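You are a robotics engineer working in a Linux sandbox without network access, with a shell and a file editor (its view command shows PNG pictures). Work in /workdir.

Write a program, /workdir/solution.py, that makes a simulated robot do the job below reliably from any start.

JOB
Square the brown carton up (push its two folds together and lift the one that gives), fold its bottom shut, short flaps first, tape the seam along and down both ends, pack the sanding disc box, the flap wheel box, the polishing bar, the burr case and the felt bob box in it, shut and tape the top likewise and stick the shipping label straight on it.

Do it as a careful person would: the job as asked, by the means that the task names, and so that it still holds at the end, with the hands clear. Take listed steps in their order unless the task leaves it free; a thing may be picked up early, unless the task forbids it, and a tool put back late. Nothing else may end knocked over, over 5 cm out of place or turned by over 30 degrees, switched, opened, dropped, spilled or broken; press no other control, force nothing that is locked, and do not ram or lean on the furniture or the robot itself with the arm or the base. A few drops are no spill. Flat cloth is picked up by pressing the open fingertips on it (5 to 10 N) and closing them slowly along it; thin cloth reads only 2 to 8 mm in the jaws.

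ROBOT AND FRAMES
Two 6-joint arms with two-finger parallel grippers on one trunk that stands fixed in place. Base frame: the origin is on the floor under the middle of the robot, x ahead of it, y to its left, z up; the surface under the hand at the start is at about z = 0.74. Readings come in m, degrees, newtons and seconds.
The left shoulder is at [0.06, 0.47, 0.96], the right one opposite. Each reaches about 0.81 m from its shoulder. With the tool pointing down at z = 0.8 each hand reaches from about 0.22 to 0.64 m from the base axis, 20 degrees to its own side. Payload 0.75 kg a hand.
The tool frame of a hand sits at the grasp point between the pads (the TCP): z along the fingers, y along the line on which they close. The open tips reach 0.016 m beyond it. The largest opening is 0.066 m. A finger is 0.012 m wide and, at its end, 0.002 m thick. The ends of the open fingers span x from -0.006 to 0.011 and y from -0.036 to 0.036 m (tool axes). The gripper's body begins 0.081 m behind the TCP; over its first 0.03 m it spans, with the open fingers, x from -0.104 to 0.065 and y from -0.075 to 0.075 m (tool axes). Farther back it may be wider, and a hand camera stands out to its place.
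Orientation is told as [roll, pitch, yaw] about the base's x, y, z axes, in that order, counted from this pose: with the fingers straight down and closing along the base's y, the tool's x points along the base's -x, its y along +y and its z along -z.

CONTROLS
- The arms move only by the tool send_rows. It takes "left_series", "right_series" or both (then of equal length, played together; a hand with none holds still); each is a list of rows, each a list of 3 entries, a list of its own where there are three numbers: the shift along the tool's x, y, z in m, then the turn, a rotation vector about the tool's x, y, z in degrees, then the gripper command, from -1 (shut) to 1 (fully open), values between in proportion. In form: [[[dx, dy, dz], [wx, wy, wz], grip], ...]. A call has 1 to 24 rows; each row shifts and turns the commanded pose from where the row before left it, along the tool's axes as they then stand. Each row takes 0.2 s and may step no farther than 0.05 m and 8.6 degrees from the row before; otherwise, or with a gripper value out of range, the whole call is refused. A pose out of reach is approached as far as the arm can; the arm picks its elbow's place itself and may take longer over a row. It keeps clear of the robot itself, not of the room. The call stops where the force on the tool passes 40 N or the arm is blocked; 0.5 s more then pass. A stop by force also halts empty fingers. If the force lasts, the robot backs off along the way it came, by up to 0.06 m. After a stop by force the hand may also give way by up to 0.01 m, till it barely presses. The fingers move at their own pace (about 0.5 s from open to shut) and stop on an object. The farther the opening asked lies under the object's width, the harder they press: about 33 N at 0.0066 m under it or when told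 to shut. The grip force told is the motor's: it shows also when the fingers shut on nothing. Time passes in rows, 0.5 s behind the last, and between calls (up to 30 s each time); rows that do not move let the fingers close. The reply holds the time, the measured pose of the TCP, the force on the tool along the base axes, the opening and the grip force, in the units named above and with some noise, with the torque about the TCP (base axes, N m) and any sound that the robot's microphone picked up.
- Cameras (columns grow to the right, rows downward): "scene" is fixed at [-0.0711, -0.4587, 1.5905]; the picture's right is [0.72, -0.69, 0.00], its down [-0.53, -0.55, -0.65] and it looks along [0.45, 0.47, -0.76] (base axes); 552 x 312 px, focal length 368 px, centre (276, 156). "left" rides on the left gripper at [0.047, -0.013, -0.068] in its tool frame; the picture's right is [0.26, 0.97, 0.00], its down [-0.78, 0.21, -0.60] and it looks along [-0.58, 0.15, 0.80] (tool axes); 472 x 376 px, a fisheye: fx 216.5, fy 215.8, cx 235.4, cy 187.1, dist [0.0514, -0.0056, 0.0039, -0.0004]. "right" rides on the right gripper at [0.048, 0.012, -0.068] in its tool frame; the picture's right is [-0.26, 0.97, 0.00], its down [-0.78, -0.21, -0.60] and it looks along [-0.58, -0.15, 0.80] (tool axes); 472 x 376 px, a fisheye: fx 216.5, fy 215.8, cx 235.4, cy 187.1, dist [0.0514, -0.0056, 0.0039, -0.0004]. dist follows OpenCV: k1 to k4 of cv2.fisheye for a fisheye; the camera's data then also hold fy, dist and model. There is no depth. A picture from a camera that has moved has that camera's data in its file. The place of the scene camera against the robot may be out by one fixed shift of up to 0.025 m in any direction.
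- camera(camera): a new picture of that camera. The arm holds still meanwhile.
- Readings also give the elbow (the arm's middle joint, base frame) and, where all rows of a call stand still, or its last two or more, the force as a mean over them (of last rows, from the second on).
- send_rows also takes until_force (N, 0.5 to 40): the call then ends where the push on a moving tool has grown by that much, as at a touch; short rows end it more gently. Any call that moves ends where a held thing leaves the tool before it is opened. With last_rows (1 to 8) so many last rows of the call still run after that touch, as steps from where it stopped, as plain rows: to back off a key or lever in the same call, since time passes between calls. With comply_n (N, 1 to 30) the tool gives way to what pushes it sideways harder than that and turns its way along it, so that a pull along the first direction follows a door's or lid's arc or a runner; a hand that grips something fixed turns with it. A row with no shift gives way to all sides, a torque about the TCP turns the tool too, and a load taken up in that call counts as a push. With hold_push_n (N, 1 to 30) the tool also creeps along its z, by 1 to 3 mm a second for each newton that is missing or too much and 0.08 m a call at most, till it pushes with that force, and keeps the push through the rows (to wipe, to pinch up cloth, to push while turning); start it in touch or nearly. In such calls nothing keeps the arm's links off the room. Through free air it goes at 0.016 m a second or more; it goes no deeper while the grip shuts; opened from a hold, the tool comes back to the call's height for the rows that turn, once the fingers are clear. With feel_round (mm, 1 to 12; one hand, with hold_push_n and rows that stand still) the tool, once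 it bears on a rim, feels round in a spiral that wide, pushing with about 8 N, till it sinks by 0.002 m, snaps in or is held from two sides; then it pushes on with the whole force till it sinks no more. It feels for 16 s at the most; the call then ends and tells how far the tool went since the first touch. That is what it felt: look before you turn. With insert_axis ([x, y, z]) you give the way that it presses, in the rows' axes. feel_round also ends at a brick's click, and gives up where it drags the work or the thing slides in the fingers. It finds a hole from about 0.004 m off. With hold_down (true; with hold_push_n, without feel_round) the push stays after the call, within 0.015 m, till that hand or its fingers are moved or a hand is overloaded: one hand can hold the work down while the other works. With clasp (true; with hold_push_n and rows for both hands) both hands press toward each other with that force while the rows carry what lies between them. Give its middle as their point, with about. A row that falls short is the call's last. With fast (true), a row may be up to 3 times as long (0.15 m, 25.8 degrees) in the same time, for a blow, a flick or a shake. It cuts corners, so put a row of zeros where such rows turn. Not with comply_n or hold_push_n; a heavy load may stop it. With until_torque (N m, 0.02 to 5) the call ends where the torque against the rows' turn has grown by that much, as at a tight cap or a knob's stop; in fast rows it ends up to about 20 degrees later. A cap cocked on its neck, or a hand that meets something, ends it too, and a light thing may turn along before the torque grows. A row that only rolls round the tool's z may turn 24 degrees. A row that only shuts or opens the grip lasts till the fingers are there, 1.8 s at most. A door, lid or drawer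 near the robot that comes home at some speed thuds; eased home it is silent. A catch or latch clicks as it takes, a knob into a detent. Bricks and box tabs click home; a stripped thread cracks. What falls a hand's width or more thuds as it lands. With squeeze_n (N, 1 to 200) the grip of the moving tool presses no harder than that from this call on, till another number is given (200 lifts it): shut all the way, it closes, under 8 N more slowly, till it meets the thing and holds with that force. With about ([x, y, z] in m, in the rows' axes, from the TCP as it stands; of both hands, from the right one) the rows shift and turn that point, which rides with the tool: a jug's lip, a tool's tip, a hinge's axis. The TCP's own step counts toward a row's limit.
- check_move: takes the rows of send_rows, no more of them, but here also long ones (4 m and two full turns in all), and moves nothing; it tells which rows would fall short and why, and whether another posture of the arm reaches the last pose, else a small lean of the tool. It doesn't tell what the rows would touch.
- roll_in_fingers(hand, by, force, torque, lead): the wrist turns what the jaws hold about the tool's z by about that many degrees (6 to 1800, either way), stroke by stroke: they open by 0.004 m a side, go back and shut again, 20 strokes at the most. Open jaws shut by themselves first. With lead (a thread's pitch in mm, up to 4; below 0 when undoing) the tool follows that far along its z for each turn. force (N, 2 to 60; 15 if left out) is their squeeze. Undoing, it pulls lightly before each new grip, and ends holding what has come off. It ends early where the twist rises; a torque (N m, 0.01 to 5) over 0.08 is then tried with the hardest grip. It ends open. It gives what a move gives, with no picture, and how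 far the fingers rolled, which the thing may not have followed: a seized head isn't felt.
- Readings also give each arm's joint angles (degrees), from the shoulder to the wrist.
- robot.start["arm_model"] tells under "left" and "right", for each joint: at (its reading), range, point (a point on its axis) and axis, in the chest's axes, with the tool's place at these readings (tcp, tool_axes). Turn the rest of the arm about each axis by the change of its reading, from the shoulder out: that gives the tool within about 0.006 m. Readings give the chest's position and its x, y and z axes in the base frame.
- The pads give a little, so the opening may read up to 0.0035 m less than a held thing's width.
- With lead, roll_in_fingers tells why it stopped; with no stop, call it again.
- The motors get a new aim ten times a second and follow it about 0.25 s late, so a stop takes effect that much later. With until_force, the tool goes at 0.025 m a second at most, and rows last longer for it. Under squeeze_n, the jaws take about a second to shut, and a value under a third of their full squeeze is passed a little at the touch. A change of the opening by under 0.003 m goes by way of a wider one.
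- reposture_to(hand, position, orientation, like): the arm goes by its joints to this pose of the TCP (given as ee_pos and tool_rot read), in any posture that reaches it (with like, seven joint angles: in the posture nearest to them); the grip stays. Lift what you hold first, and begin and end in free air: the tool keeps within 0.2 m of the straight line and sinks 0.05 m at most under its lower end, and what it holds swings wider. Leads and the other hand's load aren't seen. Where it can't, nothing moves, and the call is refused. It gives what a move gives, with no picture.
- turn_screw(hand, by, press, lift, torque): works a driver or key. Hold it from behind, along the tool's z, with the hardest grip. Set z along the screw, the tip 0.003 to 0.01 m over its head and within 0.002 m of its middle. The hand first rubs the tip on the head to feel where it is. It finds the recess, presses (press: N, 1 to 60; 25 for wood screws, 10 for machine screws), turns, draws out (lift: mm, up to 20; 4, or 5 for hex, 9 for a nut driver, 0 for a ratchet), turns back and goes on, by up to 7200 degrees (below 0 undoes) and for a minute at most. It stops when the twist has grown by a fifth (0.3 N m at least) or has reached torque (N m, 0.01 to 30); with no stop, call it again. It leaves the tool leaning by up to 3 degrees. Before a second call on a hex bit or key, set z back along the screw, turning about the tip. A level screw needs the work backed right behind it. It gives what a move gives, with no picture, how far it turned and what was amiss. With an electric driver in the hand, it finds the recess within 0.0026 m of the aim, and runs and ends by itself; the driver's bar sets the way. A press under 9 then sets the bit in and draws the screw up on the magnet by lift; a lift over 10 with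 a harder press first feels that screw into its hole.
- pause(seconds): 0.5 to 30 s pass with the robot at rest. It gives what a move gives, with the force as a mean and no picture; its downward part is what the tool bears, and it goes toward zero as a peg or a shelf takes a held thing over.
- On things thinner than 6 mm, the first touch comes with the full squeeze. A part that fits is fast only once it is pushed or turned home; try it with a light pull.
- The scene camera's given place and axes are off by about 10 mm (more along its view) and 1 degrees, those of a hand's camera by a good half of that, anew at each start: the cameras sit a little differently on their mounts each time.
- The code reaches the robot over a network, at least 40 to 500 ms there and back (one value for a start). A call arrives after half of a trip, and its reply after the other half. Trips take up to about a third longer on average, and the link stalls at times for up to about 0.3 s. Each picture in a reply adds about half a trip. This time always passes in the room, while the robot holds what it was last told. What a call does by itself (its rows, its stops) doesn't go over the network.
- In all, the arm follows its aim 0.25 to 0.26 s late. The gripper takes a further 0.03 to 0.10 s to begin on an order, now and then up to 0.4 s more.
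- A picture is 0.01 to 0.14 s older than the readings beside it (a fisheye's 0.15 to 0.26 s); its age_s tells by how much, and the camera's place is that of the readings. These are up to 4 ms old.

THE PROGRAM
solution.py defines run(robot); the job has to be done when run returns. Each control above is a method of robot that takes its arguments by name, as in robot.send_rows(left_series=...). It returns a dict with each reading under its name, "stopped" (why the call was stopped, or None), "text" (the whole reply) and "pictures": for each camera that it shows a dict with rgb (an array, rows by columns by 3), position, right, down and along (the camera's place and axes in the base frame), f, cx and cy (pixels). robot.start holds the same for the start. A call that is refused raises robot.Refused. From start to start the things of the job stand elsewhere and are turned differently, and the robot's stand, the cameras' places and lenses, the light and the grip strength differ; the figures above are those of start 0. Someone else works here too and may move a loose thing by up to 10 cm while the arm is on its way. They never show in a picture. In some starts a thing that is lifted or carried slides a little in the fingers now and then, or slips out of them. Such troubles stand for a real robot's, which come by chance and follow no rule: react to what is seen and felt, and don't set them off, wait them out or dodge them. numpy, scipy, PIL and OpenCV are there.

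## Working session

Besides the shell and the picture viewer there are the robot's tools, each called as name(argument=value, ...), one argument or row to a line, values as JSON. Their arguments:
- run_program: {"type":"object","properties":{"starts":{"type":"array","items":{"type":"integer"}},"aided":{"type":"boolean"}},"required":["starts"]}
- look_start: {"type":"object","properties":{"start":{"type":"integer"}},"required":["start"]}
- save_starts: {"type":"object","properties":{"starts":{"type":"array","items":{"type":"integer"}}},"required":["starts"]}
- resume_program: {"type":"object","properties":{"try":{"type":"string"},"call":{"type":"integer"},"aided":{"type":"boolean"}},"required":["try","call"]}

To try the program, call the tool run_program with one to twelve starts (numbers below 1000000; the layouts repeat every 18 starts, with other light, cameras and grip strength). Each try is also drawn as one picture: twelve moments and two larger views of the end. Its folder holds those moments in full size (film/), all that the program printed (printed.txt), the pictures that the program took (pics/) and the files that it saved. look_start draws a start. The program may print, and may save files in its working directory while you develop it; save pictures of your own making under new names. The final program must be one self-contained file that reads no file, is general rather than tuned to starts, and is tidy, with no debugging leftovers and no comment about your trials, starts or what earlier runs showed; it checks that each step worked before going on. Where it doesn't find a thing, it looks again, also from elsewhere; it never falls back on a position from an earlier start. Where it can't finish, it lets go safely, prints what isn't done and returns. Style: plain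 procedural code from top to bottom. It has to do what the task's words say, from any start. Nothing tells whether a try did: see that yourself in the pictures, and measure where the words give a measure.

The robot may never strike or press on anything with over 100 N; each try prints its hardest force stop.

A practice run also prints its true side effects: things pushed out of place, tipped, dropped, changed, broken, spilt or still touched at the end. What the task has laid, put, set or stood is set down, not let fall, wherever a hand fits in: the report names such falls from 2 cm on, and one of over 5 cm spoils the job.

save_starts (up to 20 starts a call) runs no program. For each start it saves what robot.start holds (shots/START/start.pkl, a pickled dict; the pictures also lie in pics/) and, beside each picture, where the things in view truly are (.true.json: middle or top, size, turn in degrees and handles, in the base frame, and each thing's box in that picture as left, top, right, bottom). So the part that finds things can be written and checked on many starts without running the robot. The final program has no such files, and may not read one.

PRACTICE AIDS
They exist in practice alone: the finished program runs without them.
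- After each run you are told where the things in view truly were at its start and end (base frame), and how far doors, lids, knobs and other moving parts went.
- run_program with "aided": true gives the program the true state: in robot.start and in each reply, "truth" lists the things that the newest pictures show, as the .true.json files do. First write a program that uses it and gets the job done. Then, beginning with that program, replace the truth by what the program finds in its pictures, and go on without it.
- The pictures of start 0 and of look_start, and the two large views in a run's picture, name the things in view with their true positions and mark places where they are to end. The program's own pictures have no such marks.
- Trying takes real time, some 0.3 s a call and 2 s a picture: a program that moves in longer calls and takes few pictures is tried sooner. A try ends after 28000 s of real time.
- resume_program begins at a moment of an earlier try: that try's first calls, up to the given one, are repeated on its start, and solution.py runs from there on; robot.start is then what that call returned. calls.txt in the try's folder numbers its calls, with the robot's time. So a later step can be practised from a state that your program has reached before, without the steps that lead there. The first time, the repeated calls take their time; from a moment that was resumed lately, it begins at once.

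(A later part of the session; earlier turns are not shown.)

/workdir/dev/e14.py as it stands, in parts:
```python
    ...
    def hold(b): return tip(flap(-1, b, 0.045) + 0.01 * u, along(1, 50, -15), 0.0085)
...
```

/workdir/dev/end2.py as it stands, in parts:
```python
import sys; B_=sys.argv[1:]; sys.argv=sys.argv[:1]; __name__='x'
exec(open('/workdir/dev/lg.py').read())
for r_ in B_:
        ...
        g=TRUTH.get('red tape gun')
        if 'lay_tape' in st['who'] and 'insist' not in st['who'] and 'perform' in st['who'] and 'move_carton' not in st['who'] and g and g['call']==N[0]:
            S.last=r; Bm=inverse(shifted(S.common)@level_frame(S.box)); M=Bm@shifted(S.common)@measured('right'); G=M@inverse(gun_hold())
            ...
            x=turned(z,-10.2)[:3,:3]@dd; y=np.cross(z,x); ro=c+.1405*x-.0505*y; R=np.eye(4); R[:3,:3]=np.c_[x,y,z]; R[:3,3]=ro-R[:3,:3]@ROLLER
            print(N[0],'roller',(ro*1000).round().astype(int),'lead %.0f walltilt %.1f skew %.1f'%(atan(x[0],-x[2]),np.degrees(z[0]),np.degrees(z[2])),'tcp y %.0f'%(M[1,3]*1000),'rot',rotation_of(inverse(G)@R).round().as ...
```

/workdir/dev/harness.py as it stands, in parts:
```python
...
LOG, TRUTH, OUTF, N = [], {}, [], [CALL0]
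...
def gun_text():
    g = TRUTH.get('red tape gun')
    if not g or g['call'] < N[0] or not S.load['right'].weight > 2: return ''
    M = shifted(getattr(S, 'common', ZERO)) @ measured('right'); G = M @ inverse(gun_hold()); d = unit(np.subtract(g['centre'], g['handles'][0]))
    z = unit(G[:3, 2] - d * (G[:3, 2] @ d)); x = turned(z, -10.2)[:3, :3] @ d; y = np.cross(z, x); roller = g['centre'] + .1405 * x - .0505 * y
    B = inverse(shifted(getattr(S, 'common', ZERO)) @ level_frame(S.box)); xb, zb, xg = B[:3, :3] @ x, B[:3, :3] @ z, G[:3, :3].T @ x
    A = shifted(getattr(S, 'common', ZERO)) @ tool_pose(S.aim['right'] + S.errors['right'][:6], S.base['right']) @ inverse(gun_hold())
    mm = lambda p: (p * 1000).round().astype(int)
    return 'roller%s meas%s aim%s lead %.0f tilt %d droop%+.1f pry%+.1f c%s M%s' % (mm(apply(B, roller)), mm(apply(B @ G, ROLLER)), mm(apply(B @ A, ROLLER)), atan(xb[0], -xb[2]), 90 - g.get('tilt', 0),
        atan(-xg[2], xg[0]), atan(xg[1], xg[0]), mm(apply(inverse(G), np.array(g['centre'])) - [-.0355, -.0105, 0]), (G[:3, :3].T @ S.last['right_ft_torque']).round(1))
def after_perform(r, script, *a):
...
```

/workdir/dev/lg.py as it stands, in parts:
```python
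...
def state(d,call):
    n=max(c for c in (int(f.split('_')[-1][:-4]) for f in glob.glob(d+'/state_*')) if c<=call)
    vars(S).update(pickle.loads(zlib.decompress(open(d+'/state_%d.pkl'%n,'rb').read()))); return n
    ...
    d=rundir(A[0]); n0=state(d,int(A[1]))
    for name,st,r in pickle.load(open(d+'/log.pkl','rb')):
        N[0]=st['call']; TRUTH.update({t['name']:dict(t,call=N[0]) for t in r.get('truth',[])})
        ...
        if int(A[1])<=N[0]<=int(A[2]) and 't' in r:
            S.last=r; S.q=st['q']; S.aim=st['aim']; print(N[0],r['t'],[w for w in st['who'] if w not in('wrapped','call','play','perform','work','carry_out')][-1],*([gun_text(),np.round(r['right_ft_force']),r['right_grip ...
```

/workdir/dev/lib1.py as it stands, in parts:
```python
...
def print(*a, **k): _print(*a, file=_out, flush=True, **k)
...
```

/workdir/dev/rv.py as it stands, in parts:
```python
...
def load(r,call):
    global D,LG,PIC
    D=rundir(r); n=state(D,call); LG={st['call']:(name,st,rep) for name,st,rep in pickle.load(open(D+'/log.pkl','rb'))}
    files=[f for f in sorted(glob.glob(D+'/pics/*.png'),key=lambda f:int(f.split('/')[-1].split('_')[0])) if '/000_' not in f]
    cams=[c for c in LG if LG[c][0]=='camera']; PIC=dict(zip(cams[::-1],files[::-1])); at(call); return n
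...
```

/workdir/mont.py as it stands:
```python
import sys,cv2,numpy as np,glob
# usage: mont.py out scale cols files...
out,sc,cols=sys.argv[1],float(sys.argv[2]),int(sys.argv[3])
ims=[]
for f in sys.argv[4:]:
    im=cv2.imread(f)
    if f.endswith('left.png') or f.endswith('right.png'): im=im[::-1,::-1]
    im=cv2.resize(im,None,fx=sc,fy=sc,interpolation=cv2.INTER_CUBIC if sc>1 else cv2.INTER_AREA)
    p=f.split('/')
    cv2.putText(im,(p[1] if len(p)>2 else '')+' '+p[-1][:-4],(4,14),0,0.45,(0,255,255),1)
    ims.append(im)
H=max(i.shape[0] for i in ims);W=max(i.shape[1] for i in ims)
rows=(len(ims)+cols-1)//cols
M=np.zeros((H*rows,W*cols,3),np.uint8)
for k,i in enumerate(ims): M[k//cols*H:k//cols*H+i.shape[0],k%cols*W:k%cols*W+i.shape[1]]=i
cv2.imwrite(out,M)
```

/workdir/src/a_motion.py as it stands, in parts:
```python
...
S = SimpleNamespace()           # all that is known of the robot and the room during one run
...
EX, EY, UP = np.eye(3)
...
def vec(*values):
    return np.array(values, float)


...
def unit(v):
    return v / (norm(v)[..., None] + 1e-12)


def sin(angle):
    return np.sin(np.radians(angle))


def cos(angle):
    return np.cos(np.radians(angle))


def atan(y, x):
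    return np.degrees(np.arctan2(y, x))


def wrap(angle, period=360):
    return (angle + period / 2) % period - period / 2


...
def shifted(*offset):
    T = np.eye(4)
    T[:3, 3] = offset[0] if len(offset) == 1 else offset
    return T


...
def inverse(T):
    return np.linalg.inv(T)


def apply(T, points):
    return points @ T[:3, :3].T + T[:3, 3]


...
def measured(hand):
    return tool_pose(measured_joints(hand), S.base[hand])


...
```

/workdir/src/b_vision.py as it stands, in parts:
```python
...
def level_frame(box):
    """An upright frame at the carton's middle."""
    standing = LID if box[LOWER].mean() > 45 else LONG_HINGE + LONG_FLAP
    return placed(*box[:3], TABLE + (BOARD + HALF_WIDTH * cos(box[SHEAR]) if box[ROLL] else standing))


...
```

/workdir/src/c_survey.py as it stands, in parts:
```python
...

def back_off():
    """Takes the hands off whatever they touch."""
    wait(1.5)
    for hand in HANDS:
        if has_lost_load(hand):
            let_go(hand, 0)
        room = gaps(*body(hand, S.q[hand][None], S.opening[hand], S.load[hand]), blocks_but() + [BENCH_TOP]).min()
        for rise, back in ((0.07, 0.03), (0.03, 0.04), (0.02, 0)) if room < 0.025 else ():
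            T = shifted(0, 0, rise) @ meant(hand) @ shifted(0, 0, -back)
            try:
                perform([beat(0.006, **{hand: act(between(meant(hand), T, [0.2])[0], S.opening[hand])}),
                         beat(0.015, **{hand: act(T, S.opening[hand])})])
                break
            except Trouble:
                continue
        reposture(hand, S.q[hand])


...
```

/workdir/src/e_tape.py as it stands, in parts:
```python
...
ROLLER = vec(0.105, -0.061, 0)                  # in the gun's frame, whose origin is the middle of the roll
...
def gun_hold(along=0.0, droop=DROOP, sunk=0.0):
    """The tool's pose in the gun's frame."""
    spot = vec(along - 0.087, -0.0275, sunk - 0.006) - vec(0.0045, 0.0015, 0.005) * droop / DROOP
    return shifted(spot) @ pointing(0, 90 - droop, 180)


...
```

View /workdir/view/a.png

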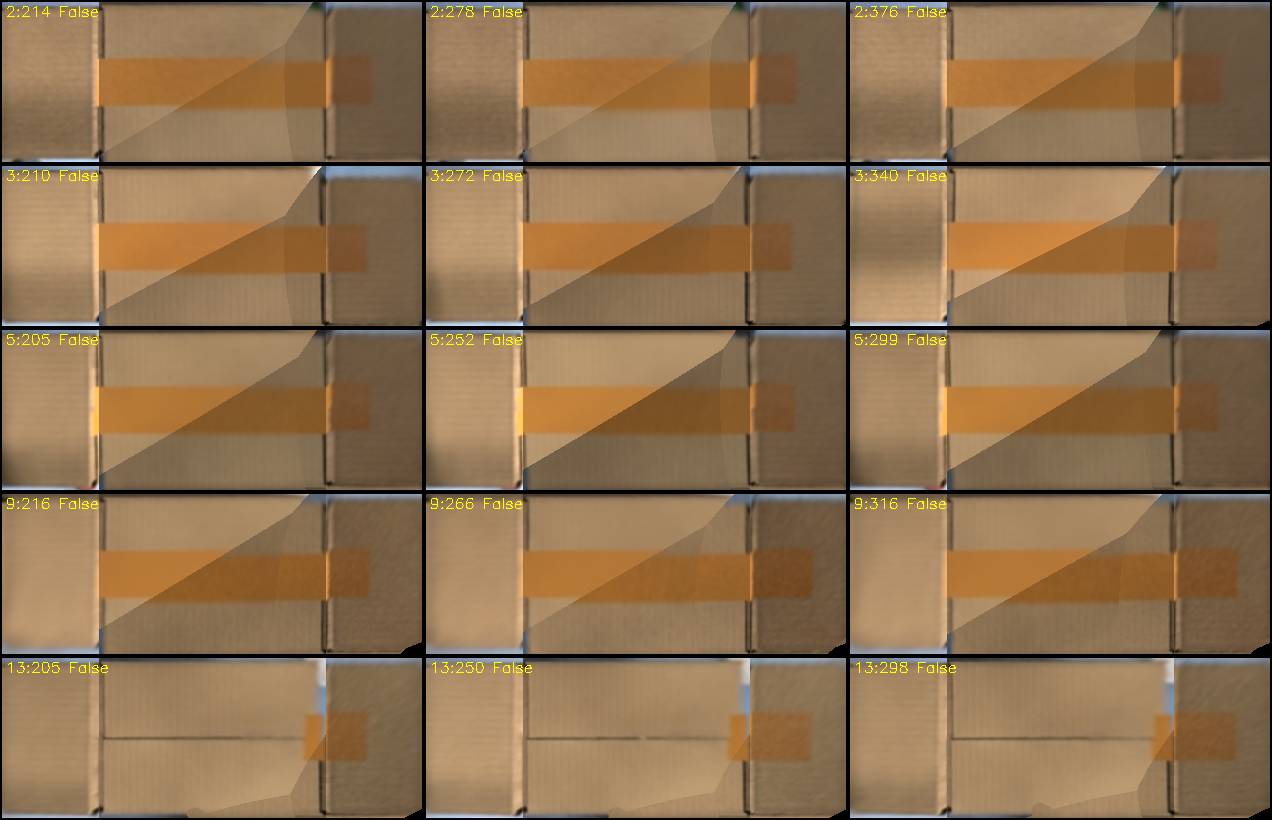

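```bash
cd /workdir && grep -h ' hold ' runs/054_start{13,5,2}/out.txt | sed 's/meas.*lead/lead/; s/M\[.*//; s/ \+/ /g' | cut -c1-130| head -7; python dev/lg.py 54_13 172 177 g | cut -c1-190 | sed 's/ \+/ /g'; python dev/lg.py 54_9 184 192 g | sed 's/ \+/ /g' | cut -c1-190; python dev/lg.py 54_12 186 186 g | sed 's/ \+/ /g' | cut -c1-190;  grep -A1 STOP runs/054_start3/out.txt | head -5 | cut -c1-220
```

```text
170 t569 hold [-4. -0. -2.] 0.8 est [157. 2. 40.] roller[162 -5 40] lead -0 tilt 0 droop-0.8 pry+1.1 c[2 2 5] 
179 t605 hold [-8. 0. -3.] -1.3 est [-128. -1. 57.] roller[-137 -8 59] lead 49 tilt 4 droop-4.0 pry-1.2 c[ 1 -1 6] 
219 t712 hold [-2. -0. -4.] 1.2 est [157. 4. 39.] roller[163 -6 38] lead -0 tilt 0 droop-1.1 pry+1.4 c[2 3 6] 
264 t844 hold [-5. -0. -2.] 1.9 est [155. 9. 38.] roller[159 -4 40] lead -1 tilt 0 droop-1.0 pry+0.7 c[2 1 5] 
273 t880 hold [-10. -0. -5.] 3.9 est [-127. 10. 55.] roller[-141 -7 57] lead 47 tilt 5 droop-1.6 pry-2.5 c[ 0 -2 4] 
173 t520 hold [-1. 0. 0.] -0.0 est [160. 0. 37.] roller[157 -1 42] lead -1 tilt -2 droop+0.6 pry+0.3 c[-4 -3 3] 
220 t637 hold [-4. 0. 3.] -0.3 est [159. 3. 38.] roller[156 1 45] lead -1 tilt -3 droop+0.9 pry+0.3 c[-3 -5 2] 
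172 574.5 lay_tape roller[143 -9 15] meas[140 -1 18] aim[144 6 29] lead -5 tilt 2 droop-1.3 pry+0.5 c[2 2 5] M[-0. -0.1 -0.1] [ 1. -0. -2.] 0.0218 
173 580.3 lay_tape roller[127 -5 39] meas[105 2 49] aim[89 12 67] lead -4 tilt 2 droop-1.0 pry+6.3 c[1 7 5] M[-0.1 0.2 0.9] [-4. -6. -8.] 0.0228 rip, rip
174 585.9 lay_tape roller[91 -7 63] meas[79 -1 66] aim[78 0 77] lead 5 tilt 2 droop-1.2 pry+3.4 c[1 4 4] M[-0.1 -0.1 -0.1] [6. 4. 8.] 0.022 rip
175 591.5 lay_tape roller[59 -6 63] meas[46 0 66] aim[43 0 77] lead 8 tilt 3 droop-0.9 pry+3.5 c[1 4 4] M[-0. 0.1 0. ] [4. 3. 6.] 0.022 
176 597.1 lay_tape roller[-4 -8 62] meas[-18 -1 65] aim[-22 0 76] lead 12 tilt 3 droop-1.6 pry+4.0 c[1 4 4] M[-0.1 0.2 0.1] [3. 3. 3.] 0.022 snap
177 602.7 lay_tape roller[-114 -8 69] meas[-117 5 70] aim[-113 12 84] lead 23 tilt 5 droop-3.4 pry+0.5 c[1 1 5] M[-0. 0.2 -0.3] [-1. -7. -7.] 0.0218 
184 558.5 lay_tape roller[125 2 43] meas[105 -4 51] aim[87 5 71] lead -4 tilt 0 droop+1.4 pry+6.9 c[-1 4 -3] M[-0. 0.2 0.7] [-6. -8. -9.] 0.0234 rip
185 563.9 lay_tape roller[76 -5 62] meas[77 -9 65] aim[76 -8 80] lead 2 tilt -1 droop+0.5 pry+0.3 c[ 3 -1 -2] M[-0. -0.2 -0.2] [6. 4. 8.] 0.0218 rip
186 569.3 lay_tape roller[41 -4 62] meas[43 -6 66] aim[42 -8 79] lead 4 tilt 0 droop-0.0 pry-0.2 c[ 3 -1 -2] M[-0.1 -0.1 -0.2] [5. 4. 6.] 0.0218 rip
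187 574.7 lay_tape roller[-23 -7 62] meas[-22 -9 64] aim[-24 -10 77] lead 7 tilt 0 droop+0.2 pry+0.1 c[ 1 -2 -1] M[-0. 0.2 -0.1] [3. 1. 4.] 0.0218 rip, rip
188 580.0 lay_tape roller[-118 -5 66] meas[-118 -5 68] aim[-114 2 85] lead 23 tilt -1 droop-0.2 pry+0.1 c[ 2 -1 0] M[-0. 0.2 -0.3] [ 1. -9. -8.] 0.0218 rip, rip
189 582.6 lay_tape roller[-135 0 58] meas[-135 -1 60] aim[-132 4 82] lead 50 tilt -1 droop+0.4 pry-0.1 c[ 2 -1 0] M[-0. 0.1 -0.4] [ 2. -11. -7.] 0.0218 
191 586.8 lay_tape roller[-127 -6 24] meas[-115 -2 44] aim[-102 3 87] lead 58 tilt -1 droop-1.0 pry-6.5 c[ 5 -7 1] M[ 0. -0.1 -0.8] [-6. 11. -4.] 0.0232 
192 590.0 lay_tape roller[-146 -5 -16] meas[-133 -1 4] aim[-137 8 46] lead 54 tilt -2 droop-1.0 pry-6.9 c[ 5 -7 2] M[ 0.1 -0.1 -0.2] [-0. 2. -7.] 0.0234 
186 593.1 lay_tape roller[-127 -4 26] meas[-125 11 42] aim[-108 16 90] lead 61 tilt -1 droop-4.4 pry-3.4 c[ 7 -7 5] M[ 0.1 -0.1 -0.9] [-7. 15. -5.] 0.0224 rip
221 t683 STOP stopped in row 10 (right hand): the held thing left the tool; the commanded pose is now the measured one t: 686.3 left_ee_pos: [0.2596, 0.1111, 1.0038] left_tool_rot: [6.0, -29.9, -97.7] left_ft_force: [0.5
221 t686 TROUBLE an arm was stopped on its way ['insist', 'ready_gun', 'take_gun', 'perform', 'play']
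--
245 t741 STOP None t: 742.8 left_ee_pos: [0.2597, 0.1121, 1.0054] left_tool_rot: [6.2, -30.1, -97.8] left_ft_force: [0.6, -0.1, -0.3] left_ft_torque: [-0.01, 0.01, -0.04] left_gri
245 t742 TROUBLE an arm was stopped on its way ['take_gun', 'carry_out', 'go_to_start', 'travel', 'play']
```

```bash
cd /workdir && cat > dev/top1.py <<'E'
import sys; B_=sys.argv[1:]; sys.argv=sys.argv[:1]; __name__='x'
exec(open('/workdir/dev/lg.py').read())
import collections; TOP=collections.defaultdict(list); END=[]
for d in sorted(f for n in B_ for f in glob.glob('/workdir/runs/%03d_start*'%int(n))):
    states={int(f.split('_')[-1][:-4]) for f in glob.glob(d+'/state_*')}; TRUTH.clear(); state(d,min(states)); prev=None; tag=d[-11:].replace('_start','_').lstrip('/0')
    for name,st,r in pickle.load(open(d+'/log.pkl','rb')):
        N[0]=st['call']; TRUTH.update({t['name']:dict(t,call=N[0]) for t in r.get('truth',[])})
        if N[0] in states: state(d,N[0])
        g=TRUTH.get('red tape gun')
        if 'lay_tape' in st['who'] and 'insist' not in st['who'] and 'perform' in st['who'] and not {'move_carton','back_off'}&set(st['who']) and g and g['call']==N[0]:
            S.last=r; Bm=inverse(shifted(S.common)@level_frame(S.box)); dd=Bm[:3,:3]@unit(np.subtract(g['centre'],g['handles'][0])); p=Bm[:3,:3]@st['push']['right']
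            x=apply(Bm@measured('right')@inverse(gun_hold()),ROLLER)[0]; rip='rip' in str(r.get('heard'))
            if p[2]<-6 and prev is not None and prev-x>.03: TOP[90-g['tilt']].append('+' if rip else '-(%s:%d)'%(tag,N[0]))
            prev=x
            if END and END[-1][0]==(tag,N[0]-1): END[-1][-1]|=rip
            if p[0]>6:
                fl=[t for n,t in TRUTH.items() if t['call']==N[0] and n.endswith('flap') and n[13] in 'lr']
                ax=Bm[:3,:3]@fl[0]['axis'] if fl else EY; yw=wrap(atan(ax[1],ax[0])-90,180)
                zs=[vec(cos(a)*sin(g['tilt']),sin(a)*sin(g['tilt']),cos(g['tilt'])) for a in np.arange(-130,-50,.1)]; z=min(zs,key=lambda z:abs(z@dd))
                G=measured('right')@inverse(gun_hold()); END.append([(tag,N[0]),round(np.degrees(z[0])-yw,1),round((G[:3,:3].T@r['right_ft_torque'])[2],2),round(r['right_grasp_force']),rip])
for k in sorted(TOP): print('top tilt',k,''.join(TOP[k]))
print(' | '.join('%s %.1f M%.2f g%d %s'%(e[0][0],e[1],-e[2],e[3],'RIP' if e[4] else 'no') for e in sorted(END,key=lambda e:e[1])))
E
python dev/top1.py 53 54
```

```text
54_13 -2.9 M0.69 g23 no | 54_9 -2.4 M0.69 g21 no | 54_9 -1.1 M0.70 g21 no | 54_13 -0.9 M0.77 g24 no | 54_8 -0.5 M0.82 g33 RIP | 54_12 -0.3 M0.85 g30 RIP | 54_12 -0.2 M0.85 g29 RIP | 54_9 -0.1 M0.76 g21 no | 54_17 0.1 M0.87 g29 RIP | 54_16 0.9 M1.04 g33 RIP | 54_3 0.9 M0.74 g33 no | 54_17 2.0 M0.85 g29 RIP | 54_2 2.4 M0.83 g24 no | 54_8 2.6 M0.88 g33 RIP | 54_15 2.8 M0.93 g33 RIP | 54_12 3.0 M0.89 g29 RIP | 54_15 3.3 M0.94 g33 RIP | 54_15 3.5 M0.92 g33 RIP | 54_2 3.9 M0.77 g24 no
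```

```bash
cd /workdir && sed -i "s/if p\[2\]<-6 and prev is not None and prev-x>.03: TOP\[90-g\['tilt'\]\].append('+' if rip else '-(%s:%d)'%(tag,N\[0\]))/if prev is not None and .1>prev>-.05 and x>-.1 and prev-x>.03: TOP[90-g['tilt']].append(' %d'%r['right_ft_force'][2]+('' if rip else 'NO(%s:%d)'%(tag,N[0])))/; s/^print(' | '.join/if len(B_)==1: print(' | '.join/" dev/top1.py; python dev/top1.py 53 54
```

```text
top tilt -3  4 6 2
top tilt -2  11 1 2 2 5 0 5 7
top tilt -1  10 3 4 0 1 3 1 6 2 3 1 6 5
top tilt 0  9 11 6 4 2 2 4 0 1 6 5 0 5 3 4 3 5 6 3
top tilt 1  6 7 8 9 8 10 5 5 11 8 10 8 8 1 4 4 4 7
top tilt 2  5 6 3 2 5 2 6 8 8 5 6 5 5 9 7 4NO(54_8:492) 4
top tilt 3  6NO(53_9:201) 5NO(54_13:175) 3NO(54_13:176)
top tilt 4  3NO(53_9:202)
top tilt 6  6NO(54_13:224)
top tilt 7  2NO(54_13:269)
top tilt 22  1NO(54_13:270)
top tilt 24  -1NO(54_13:225)
```

```bash
cd /workdir
for s in 2 3 5 8 9 12 13 15 16 17; do echo "$s: $(grep -h ' hold ' runs/054_start$s/out.txt | grep -E 'lead -?[0-9] ' | sed -E 's/.*hold //; s/est.*tilt/t/; s/pry[^ ]* //; s/M\[.*//; s/\.([] ])/\1/g; s/ +/ /g; s/droop/d/' | head -4| tr '\n' '|')"; done; n=$(grep -m1 ' hold ' runs/054_start13/out.txt | cut -d' ' -f1); python mont.py view/a.png 0.9 3 runs/054_start13/pics/170_right.png runs/054_start12/pics/176_right.png runs/054_start3/pics/187_right.png
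```

```text
2: [-11 -0 6] 2.7 t -4 d+2.9 c[ 3 -3 -5] |[-9 -0 8] 0.7 t -4 d+1.7 c[ 0 -3 -3] |[-15 -0 7] 1.7 t -4 d+2.4 c[ 7 -4 -6] |
3: [-7 0 3] -0.3 t -2 d+0.1 c[ 1 -2 1] |
5: [-1 0 0] -0.0 t -2 d+0.6 c[-4 -3 3] |[-4 0 3] -0.3 t -3 d+0.9 c[-3 -5 2] |[-3 0 2] -0.7 t -2 d+0.5 c[-4 -4 2] |
8: [-8 0 7] -0.7 t -3 d+1.1 c[ 4 2 -3] |[-1 -0 -1] 0.0 t 0 d-0.5 c[1 1 2] |[-6 0 4] -0.4 t -2 d-0.1 c[ 4 0 -1] |
9: [-6 -0 3] 1.0 t -3 d+0.9 c[ 1 -1 -4] |[-3 -0 3] 0.5 t -2 d+1.2 c[-3 -1 -3] |[-4 -0 -0] 1.3 t -2 d+0.7 c[-1 0 -1] |
12: [-7 -0 3] 0.2 t -3 d+1.0 c[ 0 -2 -2] |[-6 0 1] -0.3 t -2 d+0.3 c[-1 -4 -1] |[-6 -0 6] 1.3 t -4 d+2.7 c[-1 -1 -5] |
13: [-4 -0 -2] 0.8 t 0 d-0.8 c[2 2 5] |[-2 -0 -4] 1.2 t 0 d-1.1 c[2 3 6] |[-5 -0 -2] 1.9 t 0 d-1.0 c[2 1 5] |
15: [-10 0 6] -2.2 t -2 d+0.6 c[ 1 -2 -1] |[-15 -0 10] 1.9 t -5 d+3.1 c[ 7 -1 -7] |[-13 0 7] -2.4 t -3 d+0.7 c[ 4 -1 1] |[-13 0 7] -2.4 t -2 d+0.8 c[ 4 -2 1] |
16: [-10 0 4] -0.0 t -3 d+1.0 c[ 5 2 -1] |
17: [-10 0 6] -0.5 t -3 d+0.9 c[ 1 -4 0] |[-9 -0 3] 0.2 t -3 d+0.3 c[ 2 -2 3] |[ WARN:0@0.035] global loadsave.cpp:275 findDecoder imread_('runs/054_start12/pics/176_right.png'): can't open/read file: check file path/integrity
Traceback (most recent call last):
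  File "/workdir/mont.py", line 7, in <module>
    if f.endswith('left.png') or f.endswith('right.png'): im=im[::-1,::-1]
                                                             ~~^^^^^^^^^^^
TypeError: 'NoneType' object is not subscriptable
```

View /workdir/view/a.png

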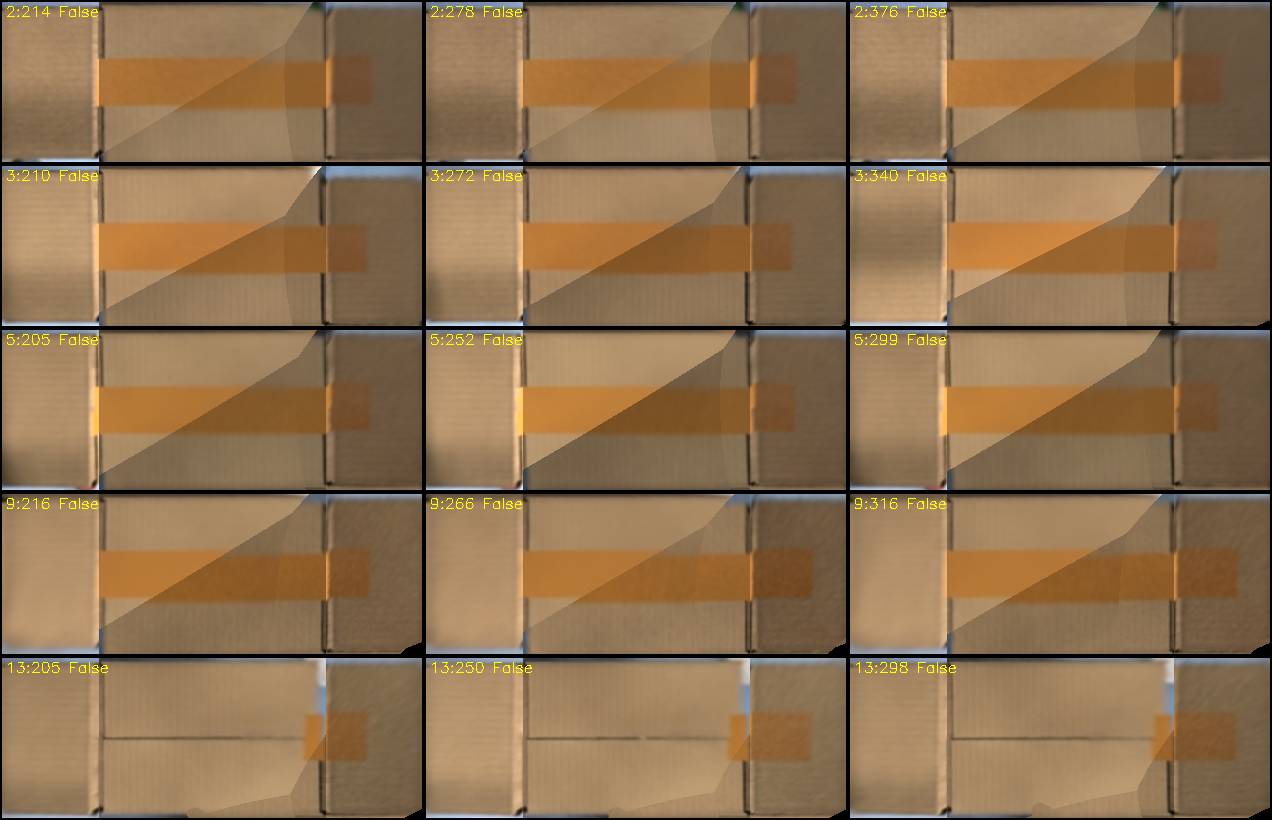

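```bash
cd /workdir && wc -l src/*.py
```

```text
  577 src/a_motion.py
  301 src/b_vision.py
  329 src/c_survey.py
  285 src/d_carton.py
  209 src/e_tape.py
  118 src/f_pack.py
  123 src/g_label.py
 1942 total
```

```bash
cd /workdir && cat src/e_tape.py
```

```text
# ---------------------------------------------------------------- taping

ROLLER = vec(0.105, -0.061, 0)                  # in the gun's frame, whose origin is the middle of the roll
LEANS = (0, 13, 26, 38)                         # of the hand that takes it
DROOP = 47.5                                    # the gun sags in the fingers until its handle meets the hand


def gun_hold(along=0.0, droop=DROOP, sunk=0.0):
    """The tool's pose in the gun's frame."""
    spot = vec(along - 0.087, -0.0275, sunk - 0.006) - vec(0.0045, 0.0015, 0.005) * droop / DROOP
    return shifted(spot) @ pointing(0, 90 - droop, 180)


def gun_load(hold):
    rim = [vec(0.053 * cos(a), 0.053 * sin(a), z) for a in range(0, 360, 45) for z in (-0.029, 0.026)]
    points = np.vstack([rim, ROLLER + grid([0.01], [-0.012, 0.012], [-0.03, 0.026]), grid([-0.19], [-0.027], [-0.017, 0.014])])
    return load_of(apply(inverse(hold), points), 4.5, apply(inverse(hold), vec(-0.015, -0.01, 0)), apply(inverse(hold), ROLLER))


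def taping(hold, force=8):
    """The roller runs up the +x end, along the seam and down the other end, while the left hand keeps the flaps down.

    On top the gun stays upright, as it would twist in the fingers if it pressed aslant. Pushed along its length, it
    tends to buckle away from the hand, so it is cocked a little the other way.
    """
    def gun(x, z, lead, along=0.0, down=0.0):
        cocked = np.interp(lead, [-8, 0, 10, 50], [0, 1.5, 1.5, 4])
        pose = shifted(x, 0.002 * cocked - 0.001, z) @ turned(EX, 90) @ turned(UP, lead - 90) @ turned(EY, cocked)
        return act(pose @ shifted(-ROLLER) @ hold, 0, vec(along, 0, -down))

    def astride(x, z, down=0):
        return touch(vec(x, 0, LID + z), pointing(-25, 65), OPEN, -down * UP, x=0.0085)

    def aside(x, y, z, down=0):
        return touch(vec(x, y, LID + z), pointing(-90, 35), 0.04, -down * UP, x=0.0085)

    end, top = HALF_LENGTH + BOARD + 0.012, LID + 0.012
    over = [beat(left=astride(-0.07, 0.08), right=gun(end + 0.03, 0.035, -2)),
            beat(0.01, left=astride(-0.07, 0.06), right=gun(end + 0.015, 0.012, -6)),
            beat(0.006, left=astride(-0.07, 0, 8)), beat(0.005, left=astride(-0.07, 0, 12), right=gun(end, 0.01, -6, -2)),
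            beat(rows=4, right=gun(end, 0.012, -8, -7.5)), beat(0.005, right=gun(end, 0.046, -8, -7.5)),
            beat(0.005, right=gun(0.088, top + 0.01, -2)), beat(rows=5, right=gun(0.088, top - 0.002, 0, down=7)),
            beat(0.005, right=gun(0.04, top - 0.002, 4, down=7)),
            beat(0.005, left=astride(-0.07, 0.02)), beat(left=astride(-0.11, 0.03)), beat(left=aside(-0.08, 0.07, 0.04)),
            beat(0.02, left=aside(-0.03, 0.058, 0.02)), beat(0.005, left=aside(-0.03, 0.058, -0.002, 12)),
            beat(0.005, right=gun(-0.102, top - 0.002, 10, down=7)), beat(rows=5, right=gun(-0.114, top + 0.002, 20)),
            beat(0.012, right=gun(-end - 0.006, top - 0.004, 50))]
    down_end = [beat(0.008, right=gun(-end - 0.005, 0.036, 62)), beat(rows=6, right=gun(-end, 0.034, 62, force)),
                beat(0.004, right=gun(-end, 0.002, 62, force)), beat(rows=5, right=gun(-end - 0.005, 0.002, 60))]
    leaving = [beat(0.01, right=gun(-end - 0.025, 0.02, 40)), beat(0.02, right=gun(-end - 0.05, 0.11, 10)),
               beat(0.006, left=aside(-0.03, 0.058, 0.015)), beat(left=aside(-0.03, 0.11, 0.06))]
    return over, down_end, leaving


def gun_lifting(place, lean):
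    """Comes down on the handle. The gun first rises on its roller, and so turns in the fingers until it has sagged all the way."""
    def over(step, angle, z, opening=0.0):
        pose = place @ shifted(0.192 * (1 - cos(angle)), 0, 0.192 * sin(angle) + z) @ gun_hold(0, lean)
        return beat(step, right=act(pose, opening))

    return [over(0.02, 0, 0.11, OPEN), over(0.015, 0, 0.045, 0.05), over(0.01, 0, 0, 0.05),
            *(over(0.009, angle, 0) for angle in np.linspace(0, DROOP - lean, 5)),
            *(over(0.012, DROOP - lean, z) for z in (0.015, 0.055))]


def gun_hanging(place, turn):
    """Comes down on the very end of the handle, and raises the gun on its roller until it hangs from the fingers."""
    def over(step, x, z, opening=0.0):
        return beat(step, right=act(place @ shifted(x, 0, z) @ gun_hold(-0.068, 240 * x) @ turned(UP, turn), opening))

    return [over(0.02, 0, 0.11, OPEN), over(0.015, 0, 0.045, 0.05), over(0.01, 0, 0, 0.05),
            *(over(0.01, x, z) for x, z in ((0, 0), (0, 0.17), (0.08, 0.24), (0.18, 0.275), (0.16, 0.3), (0.02, 0.31)))]


def gun_plan(place):
    cost, script = easiest(partial(gun_lifting, place), [LEANS], [0.005], blocks_but(GUN.name))
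    if cost > 2.5 * UNFIT:
        raise Trouble('there is no room for the hand at the tape gun')
    return SimpleNamespace(reaching=script[:3], lifting=script[3:])


def right_gun():
    """Turns the gun over where it lies the wrong way up."""
    place = S.pose[GUN.name] @ shifted(0, -0.055, 0) @ turned(EX, 180)
    raising, laying = gun_hanging(place, 0), gun_hanging(place, 180)
    carry_out(raising[:3], raising[3:])
    grip('right', GUN, 0.02, 14)
    take_up('right', GUN, load_of(weight=3))
    perform(raising[3:])
    carry_out(laying[:2:-1])
    let_go('right', 0.05)
    note_place(GUN, place)
    perform(laying[1::-1])


def gun_job():
    """The carton has to leave room for the hand that fetches the gun."""
    ways = [trace(gun_lifting(S.pose[GUN.name], lean)[1:-2]) for lean in LEANS]
    hull = moved(inverse(level_frame(S.box)), [carton_hull(S.box)])
    return lambda station: [strain(traces, blocks_but('carton', GUN.name) + moved(station, hull)) for traces in ways]


def put_gun_back():
    """Sets the roller down first and lets the gun turn in a light grip until it lies."""
    if not S.load['right'].weight:
        take_gun()
    plan = gun_plan(S.gun_home)
    carry_out(plan.lifting[:-3:-1])
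    set_jaws('right', 0, squeeze_n=12)
    perform(plan.lifting[-3::-1])
    let_go('right', 0.05)
    note_place(GUN, S.gun_home)
    perform(plan.reaching[1::-1])


def take_gun():
    if find(GUN, 'right')[2, 2] < 0:
        right_gun()
        find(GUN, 'right')
    plan = hover_over(GUN, 'right', lambda: gun_plan(S.pose[GUN.name]))
    carry_out(plan.reaching, plan.lifting)
    grip('right', GUN, 0.02, 16)
    if S.gun_home is None:
        S.gun_home = S.pose[GUN.name]
    take_up('right', GUN, load_of(weight=2))
    perform(plan.lifting[:4])
    S.load['right'] = gun_load(gun_hold())
    perform(plan.lifting[4:])
    set_jaws('right', 0, squeeze_n=200)


def see_gun_hold():
    """How the gun sits in the hand, as the hand's own camera sees it."""
    def lack(y):
        gun = measured('right') @ inverse(gun_hold(*y))
        return np.square((y - guess) / spread).sum() - sum(support(moved(gun, it.shape), [proof]) for it, proof in proofs)

    view, guess, spread = take_view('right'), vec(0, DROOP, 0), vec(0.003, 1.5, 0.002)
    spot = apply(measured('right') @ inverse(gun_hold()), vec(-0.05, -0.01, 0))
    proofs = [(it, evidence(it, view, spot, 0.055, 8000)) for it in (GUN, HANDLE_AND_HUB)]
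    x, _ = best_figures(lack, guess, guess - 10 * spread, guess + 10 * spread, 15)
    if (np.abs(x - guess) > [0.016, 12, 0.012]).any():
        raise Trouble('the tape gun does not sit in the hand as it should')
    return gun_hold(*x)


def stroke(*figures):
    return [set_at(level_frame(S.box), part) for part in taping(*figures)]


def ready_gun():
    if S.load['right'].weight:
        put_gun_back()
    take_gun()
    go_to_start(sum(stroke(gun_hold()), []))
    return see_gun_hold()


def lay_tape():
    shift_carton(gun_job(), job(sum(taping(gun_hold()), []), right=gun_load(gun_hold())))
    try:
        over, down_end, leaving = stroke(insist(ready_gun, tries=4))
        work(over, changed(S.box, UPPER, 90), down_end + leaving)
        for force in (8, 10, 12):
            _, down_end, leaving = stroke(see_gun_hold(), force)
            perform(down_end[:2])
            perform(down_end[2:])
            if 'rip' in str(S.last.get('heard')):
                break
        perform(leaving)
    except Trouble:
        back_off()
    rest('left')
    if GUN.name not in S.blocks:
        insist(put_gun_back)


def is_taped():
    """Whether both long flaps lie flat, with tape all along the seam and down both ends."""
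    if S.box[LONG].min() < 78:
        return False
    spots = [(vec(x, 0, LID), UP) for x in np.linspace(-0.09, 0.09, 7)]
    spots += [(vec(side * (HALF_LENGTH + BOARD), 0, z), side * EX) for side in (-1, 1) for z in (0.018, 0.032)]
    views = S.views
    for turn in (60, 75, 35, None):
        spots = [spot for spot in spots if max(tape_contrast(view, *spot) for view in views) < 0.12]
        if not spots or turn is None:
            return not spots
        spot = spots[-1][0]
        hand = HANDS[int(spot[0] > 0)]
        views = look(apply(level_frame(S.box), spot), [hand], 42, 0.22, turn - 60 * (hand == 'left'))


def tape_seam():
    work_until(is_taped, lay_tape)


def tape_contrast(view, spot, normal):
    """How much more orange the carton is on both sides of the seam at this spot than farther out."""
    T = level_frame(S.box)
    across = vec(sin(S.box[SHEAR]), cos(S.box[SHEAR]), 0)
    pixels = project(view, apply(T, spot + vec(-0.009, 0.009, -0.056, -0.046, 0.046, 0.056)[:, None] * across))
    on_card = np.isin(sample(view.kind, pixels), [CARD, ORANGE])
    if not on_card[:2].all() or on_card.sum() < 4 or unit(apply(inverse(T), view.pose[:3, 3]) - spot) @ normal < 0.15:
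        return 0
    warm = tints(np.stack([sample(view.rgb[..., c], pixels[on_card], 1) for c in range(3)], -1))[0]
    return warm[:2].min() - np.median(warm[2:])
```

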